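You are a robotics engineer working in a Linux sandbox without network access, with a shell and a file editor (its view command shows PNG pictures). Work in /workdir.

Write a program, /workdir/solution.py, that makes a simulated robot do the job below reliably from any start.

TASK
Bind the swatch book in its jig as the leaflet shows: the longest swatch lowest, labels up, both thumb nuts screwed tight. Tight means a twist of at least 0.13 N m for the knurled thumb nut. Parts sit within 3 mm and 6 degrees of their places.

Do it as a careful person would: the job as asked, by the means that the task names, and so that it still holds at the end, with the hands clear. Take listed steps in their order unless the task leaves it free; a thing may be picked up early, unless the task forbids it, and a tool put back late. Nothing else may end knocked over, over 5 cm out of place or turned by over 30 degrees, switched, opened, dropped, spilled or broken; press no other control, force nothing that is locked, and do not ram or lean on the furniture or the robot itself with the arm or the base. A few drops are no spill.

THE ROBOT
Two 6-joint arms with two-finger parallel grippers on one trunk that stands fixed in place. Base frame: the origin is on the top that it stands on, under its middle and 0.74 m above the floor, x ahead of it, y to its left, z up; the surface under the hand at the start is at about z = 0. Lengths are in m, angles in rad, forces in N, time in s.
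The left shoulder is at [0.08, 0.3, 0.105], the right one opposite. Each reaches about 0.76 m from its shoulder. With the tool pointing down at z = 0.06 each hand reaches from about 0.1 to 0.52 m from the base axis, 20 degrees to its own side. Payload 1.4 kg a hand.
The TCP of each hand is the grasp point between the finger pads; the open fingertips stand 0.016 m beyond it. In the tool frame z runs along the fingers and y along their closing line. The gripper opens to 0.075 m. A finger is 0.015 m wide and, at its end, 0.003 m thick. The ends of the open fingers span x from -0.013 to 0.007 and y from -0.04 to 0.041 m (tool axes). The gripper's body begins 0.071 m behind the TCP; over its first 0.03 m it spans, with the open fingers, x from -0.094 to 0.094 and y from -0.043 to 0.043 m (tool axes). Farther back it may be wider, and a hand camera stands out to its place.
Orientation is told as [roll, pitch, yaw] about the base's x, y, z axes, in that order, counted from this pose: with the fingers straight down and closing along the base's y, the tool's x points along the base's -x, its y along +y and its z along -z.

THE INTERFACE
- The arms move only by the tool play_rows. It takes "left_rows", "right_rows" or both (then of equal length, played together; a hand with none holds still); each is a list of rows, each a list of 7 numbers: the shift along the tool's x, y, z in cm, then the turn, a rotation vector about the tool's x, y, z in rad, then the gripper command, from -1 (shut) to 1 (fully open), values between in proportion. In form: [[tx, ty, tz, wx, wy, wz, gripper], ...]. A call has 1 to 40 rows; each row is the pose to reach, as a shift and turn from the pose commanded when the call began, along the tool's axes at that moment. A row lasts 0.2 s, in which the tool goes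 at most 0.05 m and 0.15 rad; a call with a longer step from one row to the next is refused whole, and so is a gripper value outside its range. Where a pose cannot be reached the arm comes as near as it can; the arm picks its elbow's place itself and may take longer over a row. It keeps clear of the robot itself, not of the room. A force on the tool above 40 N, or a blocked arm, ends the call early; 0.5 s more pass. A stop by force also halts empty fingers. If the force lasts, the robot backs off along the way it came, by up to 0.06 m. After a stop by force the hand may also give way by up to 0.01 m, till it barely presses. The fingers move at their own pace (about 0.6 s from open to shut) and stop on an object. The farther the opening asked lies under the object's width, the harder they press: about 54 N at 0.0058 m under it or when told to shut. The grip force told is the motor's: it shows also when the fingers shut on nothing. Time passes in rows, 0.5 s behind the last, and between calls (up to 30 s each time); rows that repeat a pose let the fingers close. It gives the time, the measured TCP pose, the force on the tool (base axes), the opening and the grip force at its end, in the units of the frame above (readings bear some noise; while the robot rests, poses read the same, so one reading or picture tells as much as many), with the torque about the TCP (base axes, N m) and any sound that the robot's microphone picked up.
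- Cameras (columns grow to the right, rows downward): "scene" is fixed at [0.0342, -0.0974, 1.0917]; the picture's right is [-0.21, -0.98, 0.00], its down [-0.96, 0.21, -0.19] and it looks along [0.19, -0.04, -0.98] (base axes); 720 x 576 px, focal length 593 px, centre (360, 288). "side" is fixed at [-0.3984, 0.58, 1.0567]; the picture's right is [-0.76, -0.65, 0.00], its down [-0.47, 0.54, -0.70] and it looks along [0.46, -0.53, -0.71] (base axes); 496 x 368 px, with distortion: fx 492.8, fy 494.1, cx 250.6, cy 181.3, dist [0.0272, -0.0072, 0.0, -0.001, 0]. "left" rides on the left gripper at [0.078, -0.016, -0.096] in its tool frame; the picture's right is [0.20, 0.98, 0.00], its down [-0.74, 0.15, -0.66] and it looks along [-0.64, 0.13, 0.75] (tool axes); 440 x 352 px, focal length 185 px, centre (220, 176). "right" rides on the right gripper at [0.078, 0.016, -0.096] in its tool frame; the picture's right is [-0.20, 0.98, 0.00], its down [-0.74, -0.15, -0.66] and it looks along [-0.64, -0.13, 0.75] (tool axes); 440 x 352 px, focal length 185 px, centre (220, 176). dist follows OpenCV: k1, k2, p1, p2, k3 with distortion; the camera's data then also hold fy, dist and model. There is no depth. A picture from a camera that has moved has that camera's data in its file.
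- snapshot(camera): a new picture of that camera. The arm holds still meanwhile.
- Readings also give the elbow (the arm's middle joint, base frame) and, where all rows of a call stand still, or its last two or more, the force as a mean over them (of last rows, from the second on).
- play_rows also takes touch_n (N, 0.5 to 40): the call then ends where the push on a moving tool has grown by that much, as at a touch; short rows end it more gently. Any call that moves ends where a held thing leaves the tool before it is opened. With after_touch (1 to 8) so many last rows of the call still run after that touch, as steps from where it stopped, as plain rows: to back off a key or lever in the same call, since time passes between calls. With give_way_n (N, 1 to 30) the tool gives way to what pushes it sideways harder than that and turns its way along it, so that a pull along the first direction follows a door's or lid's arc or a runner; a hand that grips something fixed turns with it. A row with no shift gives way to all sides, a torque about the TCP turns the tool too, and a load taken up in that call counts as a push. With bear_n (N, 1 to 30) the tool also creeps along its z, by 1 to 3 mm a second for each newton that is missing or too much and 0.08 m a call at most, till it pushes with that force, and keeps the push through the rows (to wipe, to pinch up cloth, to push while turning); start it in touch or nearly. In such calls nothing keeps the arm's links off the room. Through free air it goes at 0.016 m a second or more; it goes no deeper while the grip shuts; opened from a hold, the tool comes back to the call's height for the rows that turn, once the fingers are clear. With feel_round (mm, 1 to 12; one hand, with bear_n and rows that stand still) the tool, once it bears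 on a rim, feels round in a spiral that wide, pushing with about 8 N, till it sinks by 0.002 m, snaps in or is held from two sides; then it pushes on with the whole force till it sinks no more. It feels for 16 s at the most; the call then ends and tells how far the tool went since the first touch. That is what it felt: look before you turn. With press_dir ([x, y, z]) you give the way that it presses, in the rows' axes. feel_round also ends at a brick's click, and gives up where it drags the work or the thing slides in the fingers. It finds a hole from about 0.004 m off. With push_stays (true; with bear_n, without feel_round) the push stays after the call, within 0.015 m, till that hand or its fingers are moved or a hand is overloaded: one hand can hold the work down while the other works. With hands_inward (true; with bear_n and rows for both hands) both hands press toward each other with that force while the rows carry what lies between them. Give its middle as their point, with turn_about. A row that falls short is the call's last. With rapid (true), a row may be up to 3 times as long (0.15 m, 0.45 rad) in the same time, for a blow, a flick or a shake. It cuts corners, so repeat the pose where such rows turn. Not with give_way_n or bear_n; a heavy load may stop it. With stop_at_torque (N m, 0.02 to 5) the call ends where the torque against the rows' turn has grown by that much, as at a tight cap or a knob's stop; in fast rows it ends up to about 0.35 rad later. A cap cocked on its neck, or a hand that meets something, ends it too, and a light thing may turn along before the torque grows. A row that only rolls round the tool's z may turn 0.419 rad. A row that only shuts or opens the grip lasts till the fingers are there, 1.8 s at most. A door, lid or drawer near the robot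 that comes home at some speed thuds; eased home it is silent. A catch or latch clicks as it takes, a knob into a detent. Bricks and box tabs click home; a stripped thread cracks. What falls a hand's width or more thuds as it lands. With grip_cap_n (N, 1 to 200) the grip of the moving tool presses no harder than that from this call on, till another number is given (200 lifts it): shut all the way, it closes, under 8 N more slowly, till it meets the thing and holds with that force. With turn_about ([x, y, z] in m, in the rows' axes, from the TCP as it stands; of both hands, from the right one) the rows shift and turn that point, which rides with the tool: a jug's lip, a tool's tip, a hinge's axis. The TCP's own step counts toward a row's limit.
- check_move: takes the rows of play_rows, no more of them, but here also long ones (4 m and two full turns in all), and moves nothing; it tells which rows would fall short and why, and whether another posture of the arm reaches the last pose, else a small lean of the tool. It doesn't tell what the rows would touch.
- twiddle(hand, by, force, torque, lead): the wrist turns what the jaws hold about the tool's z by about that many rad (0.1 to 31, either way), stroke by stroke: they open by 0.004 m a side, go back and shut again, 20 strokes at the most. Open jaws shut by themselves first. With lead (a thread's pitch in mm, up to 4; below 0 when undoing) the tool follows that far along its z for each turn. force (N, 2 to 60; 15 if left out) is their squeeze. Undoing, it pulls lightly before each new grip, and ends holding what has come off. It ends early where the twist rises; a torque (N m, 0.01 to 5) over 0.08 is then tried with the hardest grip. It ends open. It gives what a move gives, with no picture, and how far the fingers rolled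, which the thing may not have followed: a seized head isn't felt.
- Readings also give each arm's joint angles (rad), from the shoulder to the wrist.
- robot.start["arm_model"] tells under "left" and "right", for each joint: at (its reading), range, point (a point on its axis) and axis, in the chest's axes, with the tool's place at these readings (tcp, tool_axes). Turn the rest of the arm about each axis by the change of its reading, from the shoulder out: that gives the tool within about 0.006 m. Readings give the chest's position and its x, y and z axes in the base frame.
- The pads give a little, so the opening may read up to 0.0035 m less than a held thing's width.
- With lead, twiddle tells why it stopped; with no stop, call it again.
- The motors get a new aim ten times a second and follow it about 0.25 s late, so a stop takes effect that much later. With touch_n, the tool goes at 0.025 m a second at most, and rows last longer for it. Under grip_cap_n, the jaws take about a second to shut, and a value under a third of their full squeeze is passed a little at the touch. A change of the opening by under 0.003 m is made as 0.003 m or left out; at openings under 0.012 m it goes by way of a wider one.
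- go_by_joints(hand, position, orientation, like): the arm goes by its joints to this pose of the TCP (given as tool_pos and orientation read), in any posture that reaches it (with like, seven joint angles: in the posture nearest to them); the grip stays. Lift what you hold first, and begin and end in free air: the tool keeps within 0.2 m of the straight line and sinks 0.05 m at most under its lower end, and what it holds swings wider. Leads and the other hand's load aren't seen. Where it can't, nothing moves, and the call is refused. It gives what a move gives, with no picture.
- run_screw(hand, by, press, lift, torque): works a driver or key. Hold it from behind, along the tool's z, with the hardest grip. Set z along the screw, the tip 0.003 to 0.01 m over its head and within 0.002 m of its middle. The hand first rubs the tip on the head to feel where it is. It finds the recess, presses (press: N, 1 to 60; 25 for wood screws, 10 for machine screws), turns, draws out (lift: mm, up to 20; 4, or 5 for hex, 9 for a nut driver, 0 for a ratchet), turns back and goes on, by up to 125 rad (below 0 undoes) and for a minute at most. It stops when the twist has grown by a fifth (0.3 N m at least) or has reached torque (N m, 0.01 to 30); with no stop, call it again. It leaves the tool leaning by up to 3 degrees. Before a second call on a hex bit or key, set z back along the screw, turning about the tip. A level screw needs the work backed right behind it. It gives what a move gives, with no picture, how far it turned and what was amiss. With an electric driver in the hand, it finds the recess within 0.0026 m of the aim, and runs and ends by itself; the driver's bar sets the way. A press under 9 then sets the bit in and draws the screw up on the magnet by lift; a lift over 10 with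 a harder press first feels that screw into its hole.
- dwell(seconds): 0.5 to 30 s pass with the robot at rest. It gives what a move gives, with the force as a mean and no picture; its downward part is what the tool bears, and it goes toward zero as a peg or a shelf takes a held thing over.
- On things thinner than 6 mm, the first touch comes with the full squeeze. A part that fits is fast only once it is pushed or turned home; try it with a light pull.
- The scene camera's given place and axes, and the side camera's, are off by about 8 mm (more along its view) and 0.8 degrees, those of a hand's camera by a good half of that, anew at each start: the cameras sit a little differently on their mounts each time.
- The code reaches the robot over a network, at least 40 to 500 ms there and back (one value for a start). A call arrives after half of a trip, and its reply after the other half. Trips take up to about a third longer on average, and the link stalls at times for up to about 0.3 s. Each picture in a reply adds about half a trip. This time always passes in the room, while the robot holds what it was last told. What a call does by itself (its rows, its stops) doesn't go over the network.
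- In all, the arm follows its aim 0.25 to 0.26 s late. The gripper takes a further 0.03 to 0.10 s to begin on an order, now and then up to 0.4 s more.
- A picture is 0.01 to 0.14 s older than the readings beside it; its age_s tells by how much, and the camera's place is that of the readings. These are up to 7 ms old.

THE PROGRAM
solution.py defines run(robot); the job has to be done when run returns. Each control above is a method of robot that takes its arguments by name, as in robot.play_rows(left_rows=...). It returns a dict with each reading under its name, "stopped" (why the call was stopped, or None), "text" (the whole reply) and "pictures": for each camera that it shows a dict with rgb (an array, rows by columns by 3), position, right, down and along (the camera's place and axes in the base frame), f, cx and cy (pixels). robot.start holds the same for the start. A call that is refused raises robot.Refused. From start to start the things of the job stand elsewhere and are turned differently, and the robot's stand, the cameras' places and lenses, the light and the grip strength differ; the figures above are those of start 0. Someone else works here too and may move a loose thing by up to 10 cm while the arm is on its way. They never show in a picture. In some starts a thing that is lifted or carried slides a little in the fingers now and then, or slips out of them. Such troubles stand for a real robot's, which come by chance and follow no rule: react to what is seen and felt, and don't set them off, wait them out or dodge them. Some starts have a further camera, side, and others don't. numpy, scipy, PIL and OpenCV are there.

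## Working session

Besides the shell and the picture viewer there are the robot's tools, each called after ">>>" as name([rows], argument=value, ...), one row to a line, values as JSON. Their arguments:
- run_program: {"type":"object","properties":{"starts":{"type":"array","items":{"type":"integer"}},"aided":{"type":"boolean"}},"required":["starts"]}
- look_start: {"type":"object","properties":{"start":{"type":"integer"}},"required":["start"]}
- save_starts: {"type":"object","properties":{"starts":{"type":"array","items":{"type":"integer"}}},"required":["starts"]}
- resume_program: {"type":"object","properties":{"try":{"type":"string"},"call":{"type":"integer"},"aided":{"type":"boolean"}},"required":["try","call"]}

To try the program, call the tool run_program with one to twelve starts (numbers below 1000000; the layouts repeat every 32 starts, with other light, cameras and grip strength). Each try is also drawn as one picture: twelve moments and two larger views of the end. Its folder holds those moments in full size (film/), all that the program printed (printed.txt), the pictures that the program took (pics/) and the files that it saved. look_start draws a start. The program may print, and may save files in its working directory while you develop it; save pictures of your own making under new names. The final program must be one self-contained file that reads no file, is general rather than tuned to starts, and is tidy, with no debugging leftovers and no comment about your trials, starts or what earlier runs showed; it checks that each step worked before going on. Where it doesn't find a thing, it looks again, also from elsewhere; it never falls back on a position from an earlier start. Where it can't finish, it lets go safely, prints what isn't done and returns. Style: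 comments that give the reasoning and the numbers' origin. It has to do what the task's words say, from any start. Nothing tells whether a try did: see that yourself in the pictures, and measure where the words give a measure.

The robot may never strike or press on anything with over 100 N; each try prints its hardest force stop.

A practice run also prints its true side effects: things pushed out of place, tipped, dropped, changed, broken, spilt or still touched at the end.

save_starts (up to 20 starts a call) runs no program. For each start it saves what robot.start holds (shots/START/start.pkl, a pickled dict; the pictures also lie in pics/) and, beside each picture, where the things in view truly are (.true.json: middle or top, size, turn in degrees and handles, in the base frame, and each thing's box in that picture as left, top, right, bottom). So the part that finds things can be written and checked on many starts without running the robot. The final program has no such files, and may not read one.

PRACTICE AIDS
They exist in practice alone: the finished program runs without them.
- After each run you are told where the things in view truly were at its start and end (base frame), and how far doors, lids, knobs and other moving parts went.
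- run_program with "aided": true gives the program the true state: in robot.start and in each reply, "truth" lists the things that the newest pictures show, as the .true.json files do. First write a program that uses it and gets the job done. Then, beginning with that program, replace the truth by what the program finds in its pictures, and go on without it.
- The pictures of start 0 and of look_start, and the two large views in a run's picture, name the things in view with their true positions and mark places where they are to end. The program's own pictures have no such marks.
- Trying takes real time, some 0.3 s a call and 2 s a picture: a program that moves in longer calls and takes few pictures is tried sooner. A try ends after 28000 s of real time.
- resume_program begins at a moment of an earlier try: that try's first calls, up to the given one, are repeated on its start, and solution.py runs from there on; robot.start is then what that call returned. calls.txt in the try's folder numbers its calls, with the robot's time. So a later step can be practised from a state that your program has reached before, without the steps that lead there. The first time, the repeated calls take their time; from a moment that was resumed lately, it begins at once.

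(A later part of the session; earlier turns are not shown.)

```bash
cd /workdir && cat src/parts.py src/belief.py
```

```text
# ---------------------------------------------------------------------------------------------- parts
# A part's frame has its origin on its underside midway between the two holes, and x towards the binding end.
HOLES = np.array([[-22.5, 0.0], [22.5, 0.0]])
POST_TOP = 49.6
JIG_TOP, FENCE, PIN_TOP, REST_TOP = 10.0, 5.8, 10.0, 12.0
BOOK_IN_JIG = flat(41.5, 0, JIG_TOP)
WHITE, NAVY, WOOD = [(0.2, 0.01, 0.0)], [(-0.66, -0.03, -0.24)], [(-0.08, 0.19, 0.29)]
BRASS = [(-0.58, 0.25, 0.97), (-0.15, 0.13, 0.75), (0.2, 0.0, 0.47)]


def box_rim(x0, x1, half, step):
    """Points round a rectangle, each with its outward normal: x, y, nx, ny."""
    corners = np.array([[x0, -half], [x1, -half], [x1, half], [x0, half], [x0, -half]], float)
    return np.vstack([line_rim(a, b, step) for a, b in zip(corners, corners[1:])])


def line_rim(a, b, step):
    length = np.linalg.norm(b - a)
    way = (b - a) / length
    at = np.linspace(2.5, length - 2.5, max(int(length / step), 3))
    return np.c_[a + at[:, None] * way, np.tile([way[1], -way[0]], (len(at), 1))]


def circle_rim(x, y, radius, count):
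    a = np.arange(count) * 2 * pi / count
    return np.c_[x + radius * np.cos(a), y + radius * np.sin(a), np.cos(a), np.sin(a)]


def at_height(xy, z):
    return np.c_[np.asarray(xy, float)[:, :2], np.broadcast_to(z, len(xy))]


def grid(xs, ys):
    return np.array([(x, y) for x in xs for y in ys], float)


class Part:
    """A flat part with two holes. Subclasses change the outline and the marks."""

    two_ended, spin = True, 1.0

    def __init__(self, name, x0, x1, width, thick, colours, shade=0.28):
        self.name, self.x0, self.x1, self.half, self.thick = name, x0, x1, width / 2, thick
        self.colours, self.shade = colours, shade
        # A part as grey as the table is told from it by its edges and holes alone.
        self.pale = colours[0][0] > -0.5 and np.abs(colours[0][1:]).max() < 0.1
        self.rim = box_rim(x0, x1, self.half, 4.0)
        self.bores, self.rings = [circle_rim(x, y, 3.6, 16) for x, y in HOLES], []
        self.face = grid(np.linspace(x0 + 20, x1 - 5, 8), np.array([-0.6, -0.3, 0.3, 0.6]) * self.half)
        self.spots = HOLES
        self.marks = []
        self.grips, self.reach_below = (0, -12, -30, -50), 1.5
        self.guides = at_height(HOLES, 0)

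    def covers(self, T, points, room):
        """Which of the points lie over or under the part at the pose T."""
        x, y, _ = apply(inv(T), points).T
        return (x > self.x0 - room) & (x < self.x1 + room) & (np.abs(y) < self.half + room)

    def corners(self, top=None):
        xy = grid((self.x0, self.x1), (-self.half, self.half))
        return np.vstack([at_height(xy, 0), at_height(xy, top or self.thick)])

    def hulls(self):
        return [self.corners()]

    def probes(self, poses, gap):
        """Points just inside the rim, just outside it, and on the face: where the colours are read."""
        rim = self.rim[::max(len(self.rim) // 36, 1)]
        return [at_height(xy, self.thick) for xy in (rim[:, :2] - gap * rim[:, 2:], rim[:, :2] + gap * rim[:, 2:], self.face)]

    def outline(self, eye):
        """Edge points, their directions and, where a side wall shows, the wall's upper edge."""
        def facing(rim):
            sight = eye[:2] - rim[:, :2]
            return (sight * rim[:, 2:]).sum(1) / np.hypot(*sight.T)

        # Seen at a slant a hole is a lens between its near upper and its far lower rim; the lens's corners are left out.
        walled = np.vstack([self.rim] + [(bore * [1, 1, -1, -1])[np.abs(facing(bore)) > 0.5] for bore in self.bores])
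        rim = np.vstack([walled] + self.rings)
        upper = at_height(rim, self.thick)
        points = upper.copy()
        points[:len(walled)][facing(walled) > 0, 2] = 0
        return points, np.c_[-rim[:, 3], rim[:, 2], np.zeros(len(rim))], upper


class Swatch(Part):
    def __init__(self, name, length, colour, shade=0.28):
        super().__init__(name + ' swatch', 35.5 - length, 35.5, 54, 4, [colour], shade)
        self.marks = [(at_height(grid((self.x0 + 4, self.x0 + 10), (-20, -12, -4)), 4), WHITE)]


class Header(Part):
    two_ended = False

    def __init__(self):
        super().__init__('header card', -35.5, 35.5, 56, 3, NAVY)
        self.grips = (0, -12, 12)
        self.face = np.vstack([grid(np.linspace(-12, 12, 5), (-6, 0, 6)), grid((-31, 31), np.linspace(-22, 22, 5))])


class Strip(Part):
    two_ended = False

    def __init__(self):
        super().__init__('binding strip', -34, 34, 18, 4, [(-0.1, 0.02, 0.0)], 0.5)
        self.grips = (0,)
        self.face = grid(np.linspace(-15, 15, 6), (-4, 0, 4))


class Posts(Part):
    """The board's brass posts, whose tips stay in sight when the swatches hide the board."""

    def __init__(self, foot):
        super().__init__('back board', -25, 25, 5, POST_TOP, BRASS)
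        self.foot = foot

    def outline(self, eye):
        points, ways = [], []
        for x, y in HOLES:
            away = atan2(y - eye[1], x - eye[0])
            for a in (away + pi / 2, away - pi / 2):
                for z in np.linspace(self.foot + 3, POST_TOP - 1.5, 6):
                    points.append((x + 2.5 * cos(a), y + 2.5 * sin(a), z))
                    ways.append((0, 0, 1))
            for a in away + np.linspace(-0.7, 0.7, 4):
                points.append((x + 1.9 * cos(a), y + 1.9 * sin(a), POST_TOP))
                ways.append((-sin(a), cos(a), 0))
        return np.array(points), np.array(ways, float), np.array(points)


class Board(Part):
    def __init__(self):
        super().__init__('back board', -142.5, 59.5, 60, 3.6, NAVY)
        self.spots = np.array([[49.5, 0.0]])
        self.bores = [circle_rim(*self.spots[0], 4.0, 16)]
        self.marks = [(at_height(HOLES, 46), BRASS)]
        self.grips, self.reach_below = (-40, -20, -60, -5, -78), 1.2
        self.guides = at_height(grid((-130, 49.5), (0,)), 0)

    def hulls(self):
        return [self.corners()] + [np.array([(x + dx, y + dy, z) for dx, dy in grid((-3, 3), (-3, 3)) for z in (0, POST_TOP)])
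                                   for x, y in HOLES]

    def outline(self, eye):
        return [np.vstack(both) for both in zip(super().outline(eye), Posts(self.thick).outline(eye))]


class Nut(Part):
    # No picture tells how it is turned, so that angle is kept fixed.
    two_ended, spin = False, 0.001

    def __init__(self, name):
        # Under the hand its bright top mirrors the black gripper and turns brown.
        super().__init__(name, -9.85, 9.85, 19.7, 13, BRASS + [(-1.2, 0.24, 0.9), (-1.7, 0.25, 0.78)], 0.3)
        self.rim, self.bores, self.spots = circle_rim(0, 0, 9.85, 28), [], np.zeros((0, 2))
        self.face = np.vstack([circle_rim(0, 0, 5.5, 8)[:, :2], [[0, 0]]])
        self.grips, self.reach_below, self.guides = (0,), -4.0, np.zeros((1, 3))

    def probes(self, poses, gap):
        # It is nearly as tall as it is wide: its outline runs along the near lower rim and the far upper one.
        eyes = -np.einsum('nji,nj->ni', poses[:, :3, :2], poses[:, :3, 3])
        up = np.sign(self.half - eyes @ self.rim[:, 2:].T)[..., None] * [0, 0, 1]
        # Its knurled wall is dark, so the inner points keep well away from the outline.
        return [at_height(self.rim[:, 2:] * (self.half + step), self.thick / 2) + up * (self.thick / 2 + step)
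                for step in (-min(1.8 * gap, 5.5), gap / 2 + 1.5)] + [at_height(self.face, self.thick / 2)]

    def outline(self, eye):
        points, ways, _ = super().outline(eye)
        # Both rims are chamfered.
        points[:, 2] = np.clip(points[:, 2], 0.7, self.thick - 0.7)
        return points, ways, points


class Jig(Part):
    """Its frame has its origin under its middle, and x towards the pin."""

    two_ended = False

    def __init__(self):
        super().__init__('jig', -120.65, 120.65, 103.3, JIG_TOP, WOOD)
        self.spots = grid((-111.1, 111.1), (-45.2, 45.2))
        self.bores, self.rings = [], [circle_rim(x, y, 4.2, 12) for x, y in self.spots]
        self.face = grid(np.linspace(-100, 100, 12), (-44, 44))


class Leaflet(Part):
    """An A3 sheet on a slant. Its frame has its origin on the middle of its lower edge, and x up the sheet."""

    two_ended = False
    SLANT = pose(rot_y(-radians(59.2)), (0, 0, 2))

    def __init__(self):
        super().__init__('leaflet', 0, 297, 420, 0.5, WHITE)
        self.bores, self.spots = [], np.zeros((0, 2))
        self.face = self.rim[:, :2] - 4 * self.rim[:, 2:]


class Fingers:
    """The outline of the two fingers in the tool's frame."""

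    # x, distance outwards from the pad, z: from the far foot of the pad over the tip to the back of the finger.
    LINE = np.array([[-44.6, 1.6, -29.8], [-6.1, -0.4, 13.6], [6.6, 0.1, 15.8],
                     [6.6, 3.0, 14.4], [6.9, 7.5, -12.2], [7.0, 21.4, -45.8]])
    HULL = np.vstack([LINE, [[-70, 0, -58], [8, -0.5, -60], [8, 25, -54], [8, 23, -75]]])

    def __init__(self, opening):
        self.opening = opening

    def both(self, points):
        return [points * [1, side, 1] + [0, side * self.opening / 2, 0] for side in (1, -1)]

    def outline(self, eye=None):
        points, ways = [], []
        for line, side in zip(self.both(self.LINE), (1, -1)):
            for a, b, count in zip(line, line[1:], (14, 3, 1, 6, 12)):
                points.append(a + np.linspace(0, 1, count + 2)[1:-1, None] * (b - a))
                ways.append(np.tile(side * (b - a) / np.linalg.norm(b - a), (count, 1)))
        return np.vstack(points), np.vstack(ways), np.vstack(points)


SWATCHES = [Swatch('black', 172, (-0.87, 0.02, -0.04)), Swatch('blue', 160, (-0.42, -0.26, -0.52)),
            Swatch('green', 148, (-0.58, -0.53, 0.35)), Swatch('red', 136, (-0.58, 0.94, -0.1)),
            Swatch('orange', 124, (-0.35, 0.53, 0.6)), Swatch('yellow', 112, (-0.25, 0.14, 0.97)),
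            Swatch('pink', 100, (0.02, 0.35, -0.16)), Swatch('white', 88, WHITE[0], 0.2)]
BOARD, POSTS, HEADER, STRIP, JIG, LEAFLET = Board(), Posts(0), Header(), Strip(), Jig(), Leaflet()
NUTS = [Nut('first thumb nut'), Nut('second thumb nut')]
STACK = SWATCHES + [HEADER, STRIP]
# Strong colours are found first and then left out, so that they can't be taken for the dull ones.
SEARCH_ORDER = SWATCHES[1:7] + [BOARD, SWATCHES[0], SWATCHES[7], HEADER, STRIP] + NUTS


# ---------------------------------------------------------------------------------------------- finding
def score(view, part, poses, gap=3.0):
    """How well the part fits the picture at each pose (camera frame): 0 to 1."""
    def seen(points):
        turned = np.einsum('nij,kj->nki' if points.ndim == 2 else 'nij,nkj->nki', poses[:, :3, :3], points, optimize=True)
        uv = view.pixel(turned + poses[:, None, :3, 3])
        return uv, view.shows(uv)

    def contrast(a, b):
        d = ((lookup(view.tints, a) - lookup(view.tints, b)) ** 2).sum(-1)
        return d / (d + 0.1 ** 2)

    def mean(values, ok, doubt, unseen):
        return ((values * ok).sum(1) + doubt * unseen) / (ok.sum(1) + doubt)

    like = view.likeness(part.colours, part.shade)
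    (inner, ok_inner), (outer, ok_outer), (face, ok_face) = map(seen, part.probes(poses, gap))
    edge = lookup(like, inner) * contrast(inner, outer)
    if not part.pale:
        edge *= 1 - 0.7 * lookup(like, outer)
    total = 0.55 * mean(edge, ok_inner & ok_outer, 0.15 * edge.shape[1], 0.2)
    total += 0.25 * mean(lookup(like, face), ok_face, 1, 0.2)
    weight = 0.8
    if len(part.spots):
        spot, ok_spot = seen(at_height(part.spots, part.thick))
        beside = [contrast(spot, seen(at_height(part.spots + way, part.thick))[0]) for way in ([-7, 0], [0, -6], [0, 6])]
        share = 0.35 if part.pale else 0.15
        total += share * mean(np.min(beside, axis=0), ok_spot, 0.2, 0.4)
        weight += share
    for points, colour in part.marks:
        mark, ok_mark = seen(points)
        total += 0.12 * mean(lookup(view.likeness(colour, 0.45), mark), ok_mark, 0.2, 0.4)
        weight += 0.12
    return total / weight


def shaken(poses, steps):
    """Poses moved by steps along and about their own axes."""
    D = np.tile(np.eye(4), (len(steps), 1, 1))
    D[:, :3, :3] = Rotation.from_rotvec(steps[:, 3:]).as_matrix()
    D[:, :3, 3] = steps[:, :3]
    return poses @ D


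def climb(view, part, poses, spread, rounds=12, tries=40):
    """Improves each pose by ever smaller random steps; returns scores and poses, best first."""
    rng = np.random.default_rng(0)
    for k in range(rounds):
        steps = rng.normal(size=(len(poses), tries, 6)) * spread * 0.8 ** k * rng.uniform(0.2, 1, (len(poses), tries, 1))
        steps[:, 0] = 0
        trial = shaken(np.repeat(poses, tries, 0), steps.reshape(-1, 6))
        scores = score(view, part, trial, 4.0 if k < rounds // 3 else 2.5).reshape(len(poses), tries)
        poses = trial[scores.argmax(1) + tries * np.arange(len(poses))]
    order = np.argsort(-scores.max(1))
    return scores.max(1)[order], poses[order]


def search(view, camera, part, z, around=None, radius=None, yaws=None, loose=False):
    """Looks for a part lying at about height z; returns (score, pose in the base frame) of the best places."""
    step = 4.0 if part.half < 12 else 7.0
    if around is None:
        middles = grid(np.arange(-40, 760, step), np.arange(-800, 800, step))
    else:
        middles = grid(np.arange(-radius, radius + 1, step), np.arange(-radius, radius + 1, step))
        middles = middles[np.hypot(*middles.T) <= radius] + around[:2]
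    to_camera = inv(camera)
    # A place is worth a try if the colour there is right, or if it is out of sight and the rest may show.
    ring = middles[:, None] + circle_rim(0, 0, 0.5 * part.half, 6)[:, :2]
    uv = view.pixel(apply(to_camera, np.dstack([ring, np.full(ring.shape[:2], z + part.thick)])))
    ok = view.shows(uv)
    keep = (np.where(ok, lookup(view.likeness(part.colours, part.shade), uv), 0.5 * (around is not None)).mean(1) > 0.3)
    if part.pale:
        keep &= np.where(ok, lookup(view.busy(), uv), 1).mean(1) > 0.5
    middles = middles[keep]
    if yaws is None:
        yaws = [0.0] if isinstance(part, Nut) else np.arange(0, pi, min(0.26, 16 / (part.x1 - part.x0)))
        ends = (0, pi) if part.two_ended else (0,)
    else:
        ends = (0,)
    if not len(middles):
        return []
    from_middle = flat(-(part.x0 + part.x1) / 2, 0, 0)
    scores, turns = np.zeros(len(middles)), np.zeros(len(middles))
    for yaw in yaws:
        for first in range(0, len(middles), 4000):
            some = slice(first, first + 4000)
            poses = np.tile(flat(0, 0, z, yaw), (len(middles[some]), 1, 1))
            poses[:, :2, 3] = middles[some]
            trial = score(view, part, to_camera @ poses @ from_middle, step * 0.7)
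            turns[some] = np.where(trial > scores[some], yaw, turns[some])
            scores[some] = np.maximum(trial, scores[some])
    starts = []
    while len(starts) < 14 * len(ends) and scores.max() > 0.1:
        k = scores.argmax()
        starts += [to_camera @ flat(*middles[k], z, turns[k] + end) @ from_middle for end in ends]
        scores[np.hypot(*(middles - middles[k]).T) < 1.6 * step] = 0
    if not starts:
        return []
    tilt = 0.1 if loose else 0.0
    scores, poses = climb(view, part, np.array(starts), np.array([5, 5, 60 * tilt, tilt, tilt, 0.1 * (len(part.spots) > 0)]))
    return [(s, camera @ T) for s, T in zip(scores, poses)]


class Fit:
    """Moves the pose T (camera frame) till the shape's outline lies on the picture's edges.

    It holds the pose, the information H and the gradient g that the edges give there, and how well they agree."""

    def __init__(self, view, shape, T, prior, covariance, reaches=(4, 3, 2, 1.5)):
        self.agree = 0.0
        # A seventh unknown is how far blur and sharpening shift every edge to its bright side: about 0.2 px.
        stiffness = np.pad(np.linalg.inv(covariance), (0, 1))
        bias = 0.0
        for reach in reaches:
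            points, ways, upper = shape.outline(inv(T)[:3, 3])
            X = apply(T, points)
            uv = view.pixel(X)
            ok = view.shows(uv) & (X[:, 2] > 20)
            if ok.sum() < 10:
                return
            points, uv = points[ok], uv[ok]
            tangent = view.pixel(X[ok] + 0.1 * ways[ok] @ T[:3, :3].T) - uv
            normal = tangent[:, ::-1] * [-1, 1] / (np.linalg.norm(tangent, axis=1, keepdims=True) + 1e-9)
            offset, strength, bright = find_edges(view, uv, normal, reach)
            # A side wall a pixel or two wide blurs into the edge, and a faint edge is noisy.
            wall = np.abs(((view.pixel(apply(T, upper[ok])) - uv) * normal).sum(1))
            sigma = np.sqrt(0.25 ** 2 + (0.5 * np.minimum(wall, 2)) ** 2 + (5 / (strength + 1e-3)) ** 2)
            found = uv + offset[:, None] * normal
            for _ in range(3):
                X = apply(T, points)
                miss = ((view.pixel(X) - found) * normal).sum(1) + bias * bright
                pull = normal * view.focal / X[:, 2:]
                pull = np.c_[pull, -(pull * X[:, :2]).sum(1) / X[:, 2]]
                J = np.c_[pull, np.cross(X - T[:3, 3], pull), bright]
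                weight = 1 / sigma ** 2 / (1 + (miss / (sigma * reach / 1.5)) ** 2) ** 2
                H, g = J.T @ (J * weight[:, None]), -J.T @ (weight * miss)
                H[6, 6] += 0.2 ** -2
                g[6] -= bias * 0.2 ** -2
                step = np.linalg.solve(H + stiffness, g + stiffness @ np.r_[difference(prior, T), 0])
                T, bias, g = moved(T, step[:6]), bias + step[6], g - H @ step
        self.T, self.H, self.g = T, H[:6, :6] - np.outer(H[6, :6], H[6, :6]) / H[6, 6], g[:6] - H[6, :6] * g[6] / H[6, 6]
        # Edges along and across the part are counted apart: a card slid lengthwise still fits its long sides.
        good = (np.abs(miss) < 0.4 + 1.2 * np.minimum(sigma, 1)) & (strength > 8)
        shares = np.c_[ways[ok, 1] ** 2, 1 - ways[ok, 1] ** 2]
        self.agree = ((good @ shares + 3 * good.mean()) / (shares.sum(0) + 3)).min()
        view.trace.append((shape, view.pixel(apply(T, points)), good, miss, bias, points))  # dev


# ---------------------------------------------------------------------------------------------- estimation
class Belief:
    """One Kalman filter over all that is uncertain: the arms' errors, the cameras' places and the parts' poses.

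    Entries are poses (errors as in moved) or plain vectors. As they share one covariance, a close look at one
    part also corrects the arm, the scene camera and every part that only the scene camera has seen."""

    def __init__(self):
        self.mean, self.place, self.P = {}, {}, np.zeros((0, 0))

    def __getitem__(self, name):
        return self.mean[name]

    def restart(self, name, mean, sigma):
        if name not in self.place:
            self.place[name] = np.arange(len(self.P), len(self.P) + len(sigma))
            self.P = np.pad(self.P, (0, len(sigma)))
        self.mean[name] = mean
        self.loosen(name, sigma, 0.0)

    def loosen(self, name, sigma, keep=1.0):
        at = self.place[name]
        self.P[at] *= np.reshape(keep, (-1, 1))
        self.P[:, at] *= keep
        self.P[at, at] += np.square(sigma)

    @staticmethod
    def _changed(mean, error):
        return moved(mean, error) if mean.ndim == 2 else mean + error

    def _slope(self, predict, names):
        value, columns = predict(), []
        for name in names:
            mean = self.mean[name]
            for step in 1e-4 * np.eye(len(self.place[name])):
                self.mean[name] = self._changed(mean, step)
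                other = predict()
                turn = other[:3, :3] @ value[:3, :3].T
                columns.append([*(other[:3, 3] - value[:3, 3]), *((turn - turn.T)[[2, 0, 1], [1, 2, 0]] / 2)])
            self.mean[name] = mean
        return value, np.array(columns).T / 1e-4, np.concatenate([self.place[name] for name in names])

    def spread(self, predict, names):
        """The pose that predict() makes of the named entries, and its covariance."""
        value, J, at = self._slope(predict, names)
        return value, J @ self.P[np.ix_(at, at)] @ J.T

    def learn(self, predict, names, fit, gate=35):
        """Takes in that predict() was measured by the fit, unless its chi squared is beyond the gate."""
        noise = np.linalg.inv(fit.H + np.diag(sigmas(300, 300, 3, 3) ** -2.0))
        # Neighbouring edge points share their errors, so the fit is trusted less than it claims.
        seen, extra, noise = fit.T, noise @ fit.g, 2 * noise + np.diag(sigmas(0.12, 0.2, 0.002, 0.0015) ** 2)
        before, error = dict(self.mean), np.zeros(len(self.P))
        for _ in range(3):
            value, J, at = self._slope(predict, names)
            innovation = difference(seen, value) + extra + J @ error[at]
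            inverse_s = np.linalg.inv(J @ self.P[np.ix_(at, at)] @ J.T + noise)
            gain = self.P[:, at] @ J.T @ inverse_s
            error = gain @ innovation
            self.mean = {name: self._changed(mean, error[self.place[name]]) for name, mean in before.items()}
            if np.abs(extra - innovation)[3:].max() < 0.015:
                break
        self.surprise = innovation @ inverse_s @ innovation  # dev
        if innovation @ inverse_s @ innovation > gate:
            self.mean = before
            return False
        self.P -= gain @ J @ self.P[at]
        self.P = (self.P + self.P.T) / 2
        return True


def sigmas(xy, z, tilt, yaw):
    return np.array([xy, xy, z, tilt, tilt, yaw])
```

```bash
cd /workdir && cat src/arm.py src/room.py
```

```text
# ---------------------------------------------------------------------------------------------- the arms
class Trouble(Exception):
    """A step went wrong in a way that another try may mend."""


SHOULDER = np.eye(6)[1]


def gravity(axes, places, T):
    """Weight's torque on each joint in N m, from rough link masses: it only has to vary as the true one does."""
    middles = np.array([(places[1] + places[2]) / 2, (places[2] + places[3]) / 2, (places[3] + places[4]) / 2,
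                        places[4] + 20 * T[:3, 2], places[4] + T[:3, :3] @ [10, 0, 80]])
    carried = np.triu(np.ones((6, 5)), -1) * [1.4, 1.0, 0.45, 0.4, 0.7]
    lever = carried @ middles - carried.sum(1, keepdims=True) * places
    return 9.81e-3 * (axes[:, 1] * lever[:, 0] - axes[:, 0] * lever[:, 1])


class Arm:
    """One arm, moved joint by joint, with what is known of its friction and of the errors in its readings."""

    JITTER = np.array([0.5, 0.5, 0.6, 0.7, 0.8, 1.2]) * 1e-3

    def __init__(self, robot, belief, name):
        self.robot, self.belief, self.name = robot, belief, name
        self.side = 1 if name == 'left' else -1
        self.names = self.errors, self.jitter, self.mount = [name + what for what in (' arm', ' jitter', ' camera')]
        # Six errors of the arm's foot, then for each joint its zero, its give under load and half its backlash.
        belief.restart(self.errors, np.r_[np.zeros(18), np.full(6, -0.002)], np.r_[
            5, 5, 5, 0.007, 0.007, 0.001, 0.02, 0.02, 0.02, 0.03, 0.03, 0.06,
            1e-5, 0.001, 0.002, 0.01, 0.01, 0.01, np.full(6, 0.0015)])
        belief.restart(self.jitter, np.zeros(6), self.JITTER)
        belief.restart(self.mount, nominal_mount(self.side), sigmas(4.5, 4.5, 0.006, 0.006))
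        # How far each joint's aim has to lead it, downwards and upwards, before friction lets it move.
        self.band = np.outer((-1, 1), (0.009, 0.017, 0.015, 0.02, 0.02, 0.018))
        self.kick = np.full((2, 6), 0.03)
        self.lean, self.greys, self.grip = np.zeros(6), [], 1.0
        self.q, self.aim, self.held, self.parked = None, None, None, False
        self.read(robot.start)

    def read(self, reply):
        # The joints read to 0.5 mrad, the tool's pose to 0.1 mm and 0.9 mrad: least squares takes the best of both.
        r, side = reply[self.name + '_joint angles'], self.side
        q = np.array([-side * r[0], r[1], r[3] - pi / 2, r[4], side * (r[5] - pi / 2), -side * r[6]])
        turn = Rotation.from_euler('xyz', reply[self.name + '_orientation']).as_matrix()
        axes, places, T = chain(side, q)
        scale = 1 / sigmas(0.1, 0.1, 0.0009, 0.0009)
        J = np.c_[np.cross(axes, T[:3, 3] - places), axes] * scale
        off = difference(pose(turn @ DOWN, 1e3 * np.array(reply[self.name + '_tool_pos'])), T) * scale
        q = q + np.linalg.solve(J @ J.T + np.eye(6) / 0.0005 ** 2, J @ off)
        if self.q is not None:
            self.lean = self.lean_at(q)
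            step = np.abs(q - self.q)
            keep = np.exp(-step.max() / 0.15 - step / 0.05)
            self.belief.mean[self.jitter] = self.belief[self.jitter] * keep
            self.belief.loosen(self.jitter, self.JITTER * np.sqrt(1 - keep ** 2), keep)
        self.q, self.reply, self.opening = q, reply, 1e3 * reply[self.name + '_opening']

    def backlash(self):
        return np.clip(-self.belief[self.errors][18:], 0.001, 0.006)

    def lean_at(self, q):
        """On which flank of its backlash each joint lies (-1 to 1) after a move to q."""
        return np.clip(self.lean + (q - self.q) / self.backlash(), -1, 1)

    def tool(self, q=None, lean=None):
        """Where the tool truly is at these joint readings."""
        q = self.q if q is None else q
        lean = self.lean if lean is None else lean
        errors = self.belief[self.errors]
        give = errors[12:18] * gravity(*chain(self.side, q))
        T = forward(self.side, q + errors[6:12] + give + errors[18:] * lean + self.belief[self.jitter])
        foot = flat(60, 300 * self.side, 0)
        return moved(foot, errors[:6]) @ inv(foot) @ T

    def camera(self):
        return self.tool() @ self.belief[self.mount]

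    def solve(self, T, rounds=3):
        """The joint readings at which the tool is truly at T, or None."""
        ideal = inverse(self.side, T)
        if ideal is None:
            return None
        q = ideal - self.belief[self.errors][6:12]
        for _ in range(rounds):
            now = inverse(self.side, self.tool(q))
            if now is None:
                return None
            q = q + ideal - now
        return q

    def sunk(self, q, depth):
        """q with the shoulder alone turned so that the fingertips go down by depth."""
        for _ in range(4):
            _, places, T = chain(self.side, q)
            lever = (apply(T, [0, 0, 15]) - places[1])[:2] @ [cos(q[0]), sin(q[0])]
            q = q + SHOULDER * depth / 4 / max(lever, 60)
        return q

    def doubt(self, q):
        """Standard deviation of the tool's height at q."""
        return self.belief.spread(lambda: self.tool(q), [self.errors])[1][2, 2] ** 0.5

    def unsure(self):
        """Three standard deviations of the wrist's zeros: a pose planned now may need that much more range."""
        return 3 * np.sqrt(np.diag(self.belief.P)[self.belief.place[self.errors][9:11]].max())

    def play(self, aims, **options):
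        """Plays aims for the joints as rows; tells whether the robot took them all in full."""
        whole = True
        for first in range(0, len(aims), 40):
            some = [np.clip(aim, LOW + 0.005, HIGH - 0.005) for aim in aims[first:first + 40]]
            steps = [inv(forward(self.side, self.aim)) @ forward(self.side, aim) for aim in some]
            rows = [[*(D[:3, 3] / 10).tolist(), *rotvec(D[:3, :3]).tolist(), self.grip] for D in steps]
            try:
                reply = self.robot.play_rows(**{self.name + '_rows': rows}, **options)
            except self.robot.Refused as refusal:
                raise Trouble(f'the {self.name} arm refused a move: {refusal}') from None
            self.read(reply)
            self.aim = some[-1]
            if reply['stopped'] or 'out of reach' in reply['text']:
                whole, short = False, np.abs(self.aim - self.q).max()
                note('SHORT', self.name, short, reply['text'][:150], level=0)  # dev
                self.anchor()
                if reply['stopped'] or short > 0.15:
                    raise Trouble(f'the {self.name} arm was stopped: {reply["stopped"] or "out of reach"}')
        return whole

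    def anchor(self):
        """Rows count from the commanded pose, which no reading tells: a move by joints to a known pose fixes it."""
        self.aim = self.q
        T = forward(self.side, self.q)
        with suppress(self.robot.Refused):
            self.read(self.robot.go_by_joints(
                hand=self.name, position=(T[:3, 3] / 1e3).tolist(), like=list(self.reply[self.name + '_joint angles']),
                orientation=Rotation.from_matrix(T[:3, :3] @ DOWN).as_euler('xyz').tolist()))

    def go(self, q, pace=1.0, touching=False, middle=None):
        """Moves all joints evenly to the readings q, or in a bow through the readings middle.

        Each aim leads by the joint's friction, so that the joint gets there."""
        before = self.q
        way = np.sign(q - before) * (np.abs(q - before) > 0.001)
        lead = np.select([way < 0, way > 0], self.band, self.band.mean(0))
        first, last = before + 0.8 * lead + 0.2 * self.band.mean(0), np.where(way, q, before) + lead
        bow = 0 if middle is None else middle - (before + q) / 2
        whole = self.play(self.ramp(self.aim, first, 1.5) + self.ramp(first, last, pace, bow) + [last])
        note('   go', (q - before) * 1e3, 'miss', (self.q - q) * 1e3, 'lead', lead * 1e3, level=2)  # dev
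        # After a wide swing the joints coast, and where they stop tells little.
        if whole and not touching and np.abs(q - before).max() < 0.8:
            self.learn_friction(self.q - before, way)

    def learn_friction(self, came, asked):
        """A joint that has moved, asked or not, rests at the end of its band; one that stuck has not yet got there."""
        lag, way = self.aim - self.q, np.where(np.abs(came) > 0.005, np.sign(came), asked)
        for joint in np.flatnonzero(way):
            end, band = int(way[joint] > 0), self.band[:, joint]
            band[end] += (0.7 if came[joint] * way[joint] > 0.0015 else 1.0) * (np.clip(lag[joint], -0.05, 0.05) - band[end])
            band[1 - end] = band[end] - way[joint] * np.clip(band[1] - band[0], 0.012, 0.075)

    def follow(self, path):
        """Plays a path of readings, a row each. Each aim leads in the way that its joint is going just then."""
        lead = self.band.mean(0) + np.diff(self.band, axis=0) / 2 * np.tanh(np.gradient(path, axis=0) / 0.0005)
        self.play(self.ramp(self.aim, path[0] + lead[0], 1.5) + list((path + lead)[1:]))

    def nudge(self, step):
        """Turns joints by a few mrad. Under a steady aim they stick and then jump by 7 to 10 mrad, but a kick of one
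        row from the middle of the friction band moves them by 0.45 of what it has beyond a threshold."""
        before, way, end = self.q, np.sign(step), ((step > 0).astype(int), np.arange(6))
        rest = before + self.band.mean(0)
        if self.play([rest, rest + way * (self.kick[end] + np.abs(step) / 0.45), rest]):
            self.learn_friction((self.q - before) * (way == 0), np.zeros(6))
        short = np.abs(step) - (self.q - before) * way
        note('   nudge', step[3:] * 1e3, 'came', (self.q - before) * 1e3, 'kick', self.kick[end][3:] * 1e3, level=2)  # dev
        self.kick[end] = np.clip(self.kick[end] + np.abs(way) * np.clip(1.4 * short, -0.008, 0.008), 0.01, 0.06)

    def wiggle(self):
        """Rolls the wrist to and fro, by 0.025 rad where nothing hinders it, while the arm bears down as it does."""
        rest = np.r_[self.aim[:5], self.q[5] + self.band[:, 5].mean()]
        swing = np.eye(6)[5] * (0.025 + np.diff(self.band[:, 5]) / 2)
        self.play([rest + share * swing for share in (0.6, 1, 1, 0, -0.6, -1, -1, 0, 0.6, 0.6, 0)])

    def ramp(self, a, b, pace, bow=0):
        """Aims from a to b that start and end softly; at pace 1.5 the fastest row is just inside 50 mm and 0.15 rad."""
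        poses = [forward(self.side, q) for q in np.linspace(a, b, 9)]
        steps = np.array([difference(A, B) for A, B in zip(poses, poses[1:])])
        size = 8 * max(np.linalg.norm(steps[:, :3], axis=1).max() / 30, np.linalg.norm(steps[:, 3:], axis=1).max() / 0.09)
        count = int(size * pi / 2 / pace) + 1
        shares = (1 - np.cos(pi * np.arange(1, count + 1) / count)) / 2
        return [a + (b - a) * share + 4 * bow * share * (1 - share) for share in shares]

    def open(self, width):
        self.grip = float(np.clip(width / 37.5 - 1, -1, 1))
        self.play([self.aim] * 2)

    def shut(self, force):
        self.grip = -1.0
        self.play([self.aim] * 4, grip_cap_n=force)

    def polar(self, bearing, radius, z, pitch):
        q = inverse(self.side, pose(rot_y(pitch) @ DOWN, (60 + radius, 300 * self.side, z)))
        return np.r_[bearing, q[1:]]

    def tucked(self, bearing):
        """Drawn in over its foot, the arm can swing round inside the table's edges and above all that lies on it."""
        return self.polar(bearing, 190, 160, -0.1)

    def view(self):
        """A new picture from the hand, with the fingers and the gripper's body marked as hidden."""
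        view = View(self.robot.snapshot(camera=self.name)['pictures'][self.name], self.greys)
        T = inv(self.belief[self.mount])
        for hull in Fingers(self.opening).both(Fingers.HULL):
            view.hide(T, hull)
        view.hidden[int(view.pixel(apply(T, [7, 0, -58]))[1]):] = 1
        keep_view(view)  # dev
        return view

    def find_fingers(self):
        """The fingers' outline tells where the camera sits on the hand."""
        view = View(self.robot.snapshot(camera=self.name)['pictures'][self.name], self.greys)
        fingers = Fingers(self.opening)

        def predict():
            return inv(self.belief[self.mount])

        T, S = self.belief.spread(predict, [self.mount])
        points, ways, _ = fingers.outline()
        X = apply(T, points)
        tangent = view.pixel(X + 0.1 * ways @ T[:3, :3].T) - view.pixel(X)
        normal = 2.5 * tangent[:, ::-1] * [-1, 1] / np.linalg.norm(tangent, axis=1, keepdims=True)
        shifts = np.mgrid[-14:15:1.4, -14:15:1.4, -16:17:2.0].reshape(3, -1).T
        uv = view.pixel(X + shifts[:, None])
        dark = view.likeness([(-0.9, 0, 0)], 0.4)
        shift = shifts[np.abs((lookup(dark, uv + normal) - lookup(dark, uv - normal)).sum(1)).argmax()]
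        fit = Fit(view, fingers, moved(T, np.r_[shift, 0, 0, 0]), T, S)
        keep_view(view); note('fingers', self.name, fit.agree)  # dev
        return fit.agree > 0.7 and self.belief.learn(predict, [self.mount], fit)


# ---------------------------------------------------------------------------------------------- the room
FINGER = np.array([[6.6, 0, 15.8], [6.6, 3, 14.4], [0, 1.5, 14.7], [-6.1, 0, 13.6], [-6.1, 3, 13.6], [-13, 2, 6],
                   [7, 5, 4], [-4, 5, 4], [-22, 3, -4], [7, 7.5, -12], [-45, 3, -30], [7, 21, -46], [8, 25, -54]])
BODY = np.vstack([at_height(grid(np.linspace(-94, 94, 9), (-43, -21, 0, 21, 43)), -71),
                  at_height(grid((-94, 0, 94), (-43, 43)), -101), at_height(grid((60, 100), (-38, 38)), -120)])
# The robot refuses poses in which the gripper nears its own body. These balls (x, y, z, radius; left hand, camera
# first) give the same limit as its check_move does, to about 6 mm.
BALLS = np.array([[79, -19, -84, 21], [82, -16, -115, 24], [-11, 45, -63, 31], [-3, -48, -57, 26], [-89, -45, -81, 18],
                  [-101, 56, -128, 24], [-7, 38, -6, 22], [4, -37, 29, 17], [-44, 0, -166, 40]], float)


def gripper_points(opening):
    return np.vstack(Fingers(opening).both(FINGER) + [BODY])


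def segment_distance(points, a, b):
    along = np.clip((points - a) @ (b - a) / ((b - a) @ (b - a)), 0, 1)
    return np.linalg.norm(points - a - along[:, None] * (b - a), axis=1)


def robot_hulls(arms):
    """The robot as convex bodies: the pole's foot, and each arm's foot plate, links and gripper."""
    ball = 34 * np.vstack([np.eye(3), -np.eye(3), np.mgrid[-1:2:2, -1:2:2, -1:2:2].reshape(3, -1).T / 3 ** 0.5])
    hulls = [np.vstack([at_height(circle_rim(0, 0, 55, 12), 0), ball + [0, 0, 120]])]
    for arm in arms:
        places = chain(arm.side, arm.q)[1]
        joints = [places[0] * [1, 1, 0], *places[1:5]]
        hulls += [at_height(grid((-42, 42), (-104, 104)), 0) + joints[0], apply(arm.tool(), gripper_points(arm.opening))]
        hulls += [np.vstack([a + ball, b + ball]) for a, b in zip(joints, joints[1:])]
    return hulls


class Room:
    """Keeps an arm and its load off the leaflet, the wall that it leans on, the camera's pole and the robot."""

    def __init__(self, belief):
        self.belief = belief

    def gap(self, arm, q, shape):
        """The least distance to those things at the readings q, and the height of the shape's lowest point."""
        _, places, read = chain(arm.side, q)
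        T = arm.tool(q)
        points = apply(T, shape)
        links = np.vstack([np.linspace(places[2], places[3], 4), places[4], places[4] + 60 * T[:3, 2]])
        both, radius = np.vstack([points, links]), np.r_[np.zeros(len(points)), np.full(len(links), 40.0)]
        sheet = self.belief[JIG.name] @ self.belief[LEAFLET.name]
        up, across, over = apply(inv(sheet), both).T
        # The gripper's body is bulkier than its corners tell: it needs 14 mm more where it can meet the sheet.
        over -= np.clip(0.14 * up, 0, 14)
        wall = 175 - apply(inv(flat(*sheet[:3, 3], yaw_of(sheet))), both)[:, 0]
        foot = places[0] * [1, 1, 0]
        gaps = [np.minimum(np.maximum(over, np.abs(across) - LEAFLET.half), wall) - radius,
                np.hypot(*both[:, :2].T) - radius - 45, segment_distance(points, places[1], places[2]) - 30]
        gaps += [segment_distance(points * [1, side, 1], foot, places[0]) - 45 for side in (1, -1)]
        # The aims that the robot checks lead the readings by some 8 mm.
        balls, sizes = apply(read, BALLS[:, :3] * [1, arm.side, 1]), BALLS[:, 3] + 8
        gaps += [distance - sizes for distance in (
            segment_distance(balls, foot, foot + [0, 0, 64]) - 41, segment_distance(balls, places[1], places[2]) - 21,
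            np.linalg.norm(balls - places[1], axis=1) - 38, segment_distance(balls * [1, -1, 1], foot, places[0]) - 80,
            np.hypot(*balls[:, :2].T) - 55)]
        return min(map(np.min, gaps)), points[:, 2].min()

    def allows(self, arm, q, shape, spare=0.06):
        return margin(q) > spare and self.gap(arm, q, shape)[0] > 8

    def lifted(self, arm, q, shape, floor):
        """q raised till the shape is above the floor: straight up while the wrist allows it, then by the shoulder."""
        for _ in range(30):
            short = floor - self.gap(arm, q, shape)[1]
            if short < 0.5:
                break
            higher = inverse(arm.side, raised(forward(arm.side, q), min(short, 12)))
            q = higher if margin(higher) > min(margin(q), 0.08) - 1e-3 else arm.sunk(q, -min(short + 1, 12))
        return q

    def route(self, arm, a, b, shape, floor):
        """Readings to pass on the way from a to b."""
        least, floor = np.min([(14, floor), self.gap(arm, a, shape), self.gap(arm, b, shape)], axis=0) - [2, 3]

        def free(*stops):
            for p, q in zip(stops, stops[1:]):
                for r in np.linspace(p, q, 3 + int(np.abs((q - p) * [3, 3, 3, 2, 2, 1]).max() / 0.12)):
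                    gap, height = self.gap(arm, r, shape)
                    if gap < least or height < floor:
                        return False
            return True

        if free(a, b):
            return [b]
        rng = np.random.default_rng(0)
        for tries in range(400):
            wide = min(tries / 60, 1)
            vias = [a + (b - a) * np.clip(share + wide * rng.normal(0, 0.5, 6), 0, 1) for share in ([0.5], [0.2, 0.8])[tries % 2]]
            vias = [q - SHOULDER * rng.uniform(0.05, 0.2 + 0.3 * wide) + wide * rng.normal(0, 0.15, 6) for q in vias]
            if min(map(margin, vias)) > 0.05 and free(a, *vias, b):
                return vias + [b]
        raise Trouble('no free way for the arm')


class Table:
    """What the scene picture shows of the table top, on a grid of 4 mm."""

    XS, YS = np.arange(0, 720, 4.0), np.arange(-720, 720, 4.0)

    def __init__(self, view, camera):
        uv = view.pixel(apply(inv(camera), at_height(grid(self.XS, self.YS), 0)))
        tints = lookup(view.tints, uv).reshape(len(self.XS), len(self.YS), 3)
        window = np.ones((3, 3), np.uint8)
        even = (cv2.dilate(tints, window) - cv2.erode(tints, window)).max(2) < 0.14
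        grey = (np.abs(tints - [-0.05, 0, 0]) < [0.4, 0.07, 0.09]).all(2)
        bare = np.pad(even & grey & view.shows(uv).reshape(even.shape), 1)
        distance = 4 * cv2.distanceTransform(bare.astype(np.uint8), cv2.DIST_L2, 5)[1:-1, 1:-1]
        # Only the largest patch is the table: a small one may be the top of something grey.
        _, patches = cv2.connectedComponents((distance > 6).astype(np.uint8))
        self.distance = distance * (patches == np.bincount(patches[patches > 0], minlength=2).argmax())
        self.coloured = (np.abs(tints - [-0.1, 0, 0]) > [0.6, 0.1, 0.14]).any(2).astype(np.float32)

    def at(self, image, points):
        return lookup(image, (points[..., 1::-1] - [self.YS[0], self.XS[0]]) / 4)
```

```bash
cd /workdir && cat src/eyes.py
```

```text
# ---------------------------------------------------------------------------------------------- what is where
def find_near(view, part, T, S, slack, least=0.45):
    """Fits a part that is believed at T (camera frame, covariance S) but may be off by slack along its own axes."""
    own = np.kron(np.eye(2), T[:3, :3])
    wide = 1.5 * S + own @ np.diag(slack ** 2) @ own.T
    rng = np.random.default_rng(0)
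    draws = rng.multivariate_normal(np.zeros(6), wide, 1500) * np.linspace(0, 1.4, 1500)[:, None] ** 0.5
    poses = np.tile(T, (len(draws), 1, 1))
    poses[:, :3, :3] = Rotation.from_rotvec(draws[:, 3:]).as_matrix() @ T[:3, :3]
    poses[:, :3, 3] += draws[:, :3]
    spread = np.minimum(np.sqrt(np.diag(own.T @ wide @ own)), sigmas(5, 4, 0.07, 0.07))
    scores, poses = climb(view, part, poses[np.argsort(-score(view, part, poses, 5.0))[:6]], spread)
    fits = [Fit(view, part, start, T, wide) for start in (T, poses[0])]
    fit = max(fits, key=lambda fit: fit.agree)
    if fit.agree:
        fit.score = score(view, part, fit.T[None], 2.5)[0]
        note('  find', part.name, 'score', scores[0], fit.score, 'agree', fits[0].agree, fits[1].agree, 'off', own.T @ difference(fit.T, T) * [1, 1, 1, 100, 100, 100])  # dev
    # Shadows and like colours can take an edge away; the part is still there if its colours and marks fit well.
    return fit if fit.agree > 0.3 and fit.score > (least if fit.agree > 0.5 else 0.6) else None


def count_near(T, places):
    """How many of the places lie within 25 mm of T."""
    return sum(np.linalg.norm(T[:2, 3] - at) < 25 for at in places)


class World:
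    """Where the parts are: lying about, in a hand or in the book."""

    def __init__(self, belief):
        self.belief = belief
        self.lying, self.bound, self.misses, self.rest = [], [], [], None
        # Parts that may lie on others, the uppermost last. The white swatch has no slot on the rests.
        self.strays = [SWATCHES[-1]]

    def level(self, count=None):
        """Height of the book's top, or of its first parts, over the board's underside."""
        return sum(part.thick for part in self.bound[:count] if part not in NUTS)

    def post(self, nut):
        """The post that the nut is on, or the next free one."""
        nuts = [part for part in self.bound if part in NUTS]
        return HOLES[nuts.index(nut) if nut in nuts else len(nuts)]

    def hide_nuts(self, view, book):
        for nut in NUTS:
            if nut in self.bound:
                view.hide(book @ flat(*self.post(nut), self.level()), nut.corners(POST_TOP - self.level() + nut.thick), 1)

    def miss(self, part):
        self.misses.append((part, self.belief[part.name][:2, 3]))
        self.lose(part)

    def lose(self, part):
        if part in self.lying:
            self.lying.remove(part)
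        self.strays = [other for other in self.strays if other is not part] + [part]

    def where(self, name):
        """The book's and the leaflet's poses are kept in the jig's frame, so that they follow when that is corrected."""
        return self.belief[JIG.name] @ self.belief[name] if name in ('book', LEAFLET.name) else self.belief[name]

    def in_scene(self, name):
        return inv(self.belief['scene']) @ self.where(name)

    def refine(self, view, part):
        T, S = self.belief.spread(lambda: self.in_scene(part.name), ['scene', part.name])
        fit = Fit(view, part, T, T, S, (2, 1.5, 1.5))
        if fit.agree > 0.4:
            self.belief.learn(lambda: self.in_scene(part.name), ['scene', part.name], fit)

    def find_jig(self, view):
        # The task puts the scene camera's errors at 8 mm, more along its view, and 0.8 degrees.
        self.belief.restart('scene', view.T, sigmas(10, 14, 0.016, 0.016))
        found = search(view, view.T, JIG, 0)
        if not found or found[0][0] < 0.55:
            return False
        T = found[0][1]
        T = flat(*T[:2, 3], 0, (yaw_of(T) + pi / 2) % pi - pi / 2)
        self.belief.restart(JIG.name, T, sigmas(40, 0.2, 0.001, 0.3))
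        self.refine(view, JIG)
        self.belief.restart('book', BOOK_IN_JIG, np.zeros(6))
        # The leaflet stands behind the jig, and its pose is kept in the jig's frame.
        jig = self.in_scene(JIG.name)
        starts = np.array([jig @ flat(x, y, 0, yaw) @ LEAFLET.SLANT
                           for x, y in grid(range(140, 260, 10), range(-120, 121, 10)) for yaw in np.arange(-3, 4) * 0.03])
        sheet = starts[score(view, LEAFLET, starts, 8.0).argmax()]
        axes = np.kron(np.eye(2), jig[:3, :3])
        fit = Fit(view, LEAFLET, sheet, sheet, axes @ np.diag(sigmas(10, 0.1, 0.001, 0.05) ** 2) @ axes.T, (6, 5, 4, 3))
        self.belief.restart(LEAFLET.name, inv(jig) @ (fit.T if fit.agree else sheet), np.zeros(6))
        note('jig', found[0][0], self.belief[JIG.name][:3, 3], yaw_of(T), 'leaflet', self.belief[LEAFLET.name][:3, 3])  # dev
        return True

    def find_in_scene(self, view, part, on_others, least_shown, least_score=0.58):
        """Searches the whole table. What is known is left out, unless the part may have fallen on it."""
        shown, camera = view.hidden.copy(), self.belief['scene']
        # Bright metal looks like many things, so the strip is first sought on the rest that it shares with the header.
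        beside_header = part is STRIP and not on_others
        if beside_header and self.rest is None:
            return
        view.hide(self.in_scene(LEAFLET.name), LEAFLET.corners())
        self.hide_nuts(view, self.in_scene('book'))
        if part in NUTS and self.bound:
            # From so far, the tip of a post looks like a nut.
            for x, y in HOLES:
                view.hide(self.in_scene('book') @ flat(x, y, POST_TOP), [[0, 0, 0], [0, 0, self.level() - POST_TOP]], 2)
        for other in self.lying:
            if not on_others or np.linalg.norm(np.subtract(other.colours[0], part.colours[0])) < 0.35:
                view.hide(self.in_scene(other.name), other.corners(POST_TOP if other is BOARD else None), 1)
        if self.bound and not on_others:
            view.hide(self.in_scene('book'), BOARD.corners(POST_TOP), 1)
        # Each guess has a height, and how unsure that and the tilt are.
        if part in self.strays:
            guesses = [(0 if part in NUTS else 8, 8, 0.12)]
        else:
            guesses = [(0 if part in NUTS or part is BOARD else REST_TOP, 0.3, 0.003)]
        if self.bound and on_others:
            guesses.append((JIG_TOP + (self.level() + POST_TOP) / 2, 20, 0.2))
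        found = []
        for guess, around in zip(guesses, (self.rest if beside_header else None, self.where('book')[:3, 3])):
            for fits, T in search(view, camera, part, guess[0], around, 110):
                on_book = len(guesses) > 1 and BOARD.covers(self.where('book'), apply(T, at_height(part.face, 0)), 0).mean() > 0.3
                if on_book == (guess is not guesses[0]):
                    # A place where the hand has already looked in vain counts for less.
                    fits -= 0.2 * (1 - 0.5 ** count_near(T, [at for missed, at in self.misses if missed is part]))
                    found.append((fits, T, guess))
        fits, T, (z, height, tilt) = max(found, key=lambda entry: entry[0], default=(0, np.eye(4), guesses[0]))
        view.hidden = shown
        in_sight = view.shows(view.pixel(apply(inv(camera) @ T, at_height(part.rim, 0)))).mean()
        note('scene', part.name, fits, T[:3, 3], yaw_of(T), 'in sight', in_sight)  # dev
        if fits > least_score and in_sight >= least_shown:
            if part.name not in self.belief.mean:
                # Should the part get lost, what merely looks like it now must not be taken for it then.
                places = []
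                for other, U, _ in found:
                    if other > 0.55 and not count_near(U, places) and not part.covers(T, apply(U, at_height(part.face, 0)), 0).any():
                        places.append(U[:2, 3])
                self.misses += [(part, at) for at in places]
                self.rest = T[:2, 3] if part is HEADER else self.rest
            yaw = yaw_of(T)
            if not part.two_ended:
                # The header and the strip keep the way round that they had on their rest.
                was = yaw_of(self.belief.mean.get(part.name, self.belief[JIG.name]))
                yaw = was + (yaw - was + pi / 2) % pi - pi / 2
            self.belief.restart(part.name, flat(*T[:2, 3], z, yaw), sigmas(40, height, tilt * part.spin, 0.3 * part.spin))
            self.refine(view, part)
            self.lying.append(part)

    def overlap(self, a, b, room):
        A, B = self.belief[a.name], self.belief[b.name]
        return b.covers(B, apply(A, at_height(a.rim, 0)), room).any() or a.covers(A, apply(B, at_height(b.rim, 0)), room).any()

    def lies_on(self, part):
        """A stray part that has to go before this one can be lifted or, for the jig, before it can be used."""
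        later = self.strays[self.strays.index(part) + 1:] if part in self.strays else self.strays
        return next((other for other in later[::-1] if other in self.lying and self.overlap(other, part, 3)), None)

    def in_the_way(self, part, points):
        """A lying part that these points of the gripper would meet."""
        for other in self.lying:
            if other is not part:
                T = self.belief[other.name]
                heights = apply(inv(T), points)[:, 2]
                if (other.covers(T, points, 2) & (heights < other.thick - 2)).any():
                    return other
                if other is BOARD and (POSTS.covers(T, points, 12) & (heights < POST_TOP + 6)).any():
                    return other
        return None

    def from_hand(self, arm, name):
        return (lambda: inv(arm.camera()) @ self.where(name)), arm.names + [name] + [JIG.name] * (name == 'book')

    def hide_strays(self, arm, view, part):
        for other in self.strays:
            if other is not part and other in self.lying:
                view.hide(inv(arm.camera()) @ self.belief[other.name], other.corners())

    def see_lying(self, arm, part):
        view = arm.view()
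        predict, names = self.from_hand(arm, part.name)
        slack = sigmas(7, 1, 0.001, 0.001) if part in NUTS else sigmas(7, 2, 0.02, 0.08)
        fit = find_near(view, part, *self.belief.spread(predict, names), slack)
        if not fit:
            self.miss(part)
            raise Trouble(f'the {part.name} is not where it was')
        if not self.belief.learn(predict, names, fit):
            note('  moved', self.belief.surprise)  # dev
            self.belief.restart(part.name, arm.camera() @ fit.T, sigmas(20, 8, 0.1 * part.spin, 0.3 * part.spin))
            self.belief.learn(predict, names, fit)

    def see_held(self, arm, view):
        """Measures how the part sits in the fingers, where it may have slid or swung."""
        def predict():
            return inv(self.belief[arm.mount]) @ self.belief['held']

        part, names = arm.held, [arm.mount, 'held']
        self.belief.loosen('held', [0.12, 0.03, 0.08, 0.0005, 0.003, 0.0005])
        slack = np.array([3, 0.3, 2, 0.006, 0.06, 0.006])
        fit = find_near(view, part, *self.belief.spread(predict, names), slack)
        fit = fit or find_near(view, part, *self.belief.spread(predict, names), 4 * slack)
        if fit and fit.agree > 0.5 and not self.belief.learn(predict, names, fit, 16):
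            note('  slid', self.belief.surprise)  # dev
            self.belief.loosen('held', slack)
            self.belief.learn(predict, names, fit, np.inf)
        note('  held', self.belief['held'][:3, 3], rotvec(self.belief['held'][:3, :3] @ DOWN) * 100, self.belief.surprise)  # dev
        for hull in part.hulls():
            view.hide(predict(), hull, 3)
        return fit is not None

    def see_book(self, arm, view):
        """Places the hand against the jig, and the posts in the jig."""
        predict, names = self.from_hand(arm, 'book')
        self.hide_nuts(view, predict())
        shown = view.hidden.copy()
        self.hide_strays(arm, view, JIG)
        if self.bound:
            for hull in BOARD.hulls():
                view.hide(predict(), hull, 2)
            for count, part in enumerate(self.bound[1:len(STACK) + 1], 1):
                view.hide(predict() @ flat(0, 0, self.level(count)), part.corners(), 3)
        jig = self.from_hand(arm, JIG.name)
        # A held part leaves too little of the jig in sight for a search, but its long sides still place the hand.
        fit = find_near(view, JIG, *self.belief.spread(*jig), sigmas(1, 1, 0.005, 0.005), 0 if arm.held else 0.45)
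        seen = bool(fit) and fit.agree > 0.5 and self.belief.learn(*jig, fit)
        note('  jig', seen, self.belief.surprise)  # dev
        view.hidden = shown
        if self.bound and not arm.held:
            T, S = self.belief.spread(predict, names)
            shape = Posts(self.level())
            fit = Fit(view, shape, T, T, S + np.diag(sigmas(0.5, 0.3, 0.002, 0.01) ** 2), (3, 2, 1.5))
            if fit.agree > 0.5:
                self.belief.learn(predict, names, fit)
            if fit.agree: note('  posts', fit.agree, self.belief.surprise, difference(self.belief['book'], BOOK_IN_JIG) * [1, 1, 1, 100, 100, 100])  # dev
        return seen

    def see_in_place(self, arm, view, part):
        """Whether the part lies on top of the book, or the board in the jig."""
        T, S = self.belief.spread(*self.from_hand(arm, 'book'))
        T = T @ flat(0, 0, self.level())
        fit = find_near(view, part, T, S, sigmas(1.5, 2, 0.03, 0.03))
        off = difference(inv(T) @ fit.T, np.eye(4)) if fit else np.full(6, 99.0)
        note('  in place', part.name, 'off', off * [1, 1, 1, 100, 100, 100])  # dev
        # A board that has missed its seat lies 6 mm higher, or tilts by 0.032 rad with one end on a fence. A card can
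        # only be on both posts or far off, but a dark one's far end is hard to tell from the dark one under it.
        if part is BOARD:
            return (np.abs(off) < [3.5, 3.5, 2.5, 0.035, 0.023, 0.035]).all()
        return (np.abs(off) < sigmas(5, 9, 0.1, 0.08)).all() and off[2] < (POST_TOP - self.level()) / 2
```

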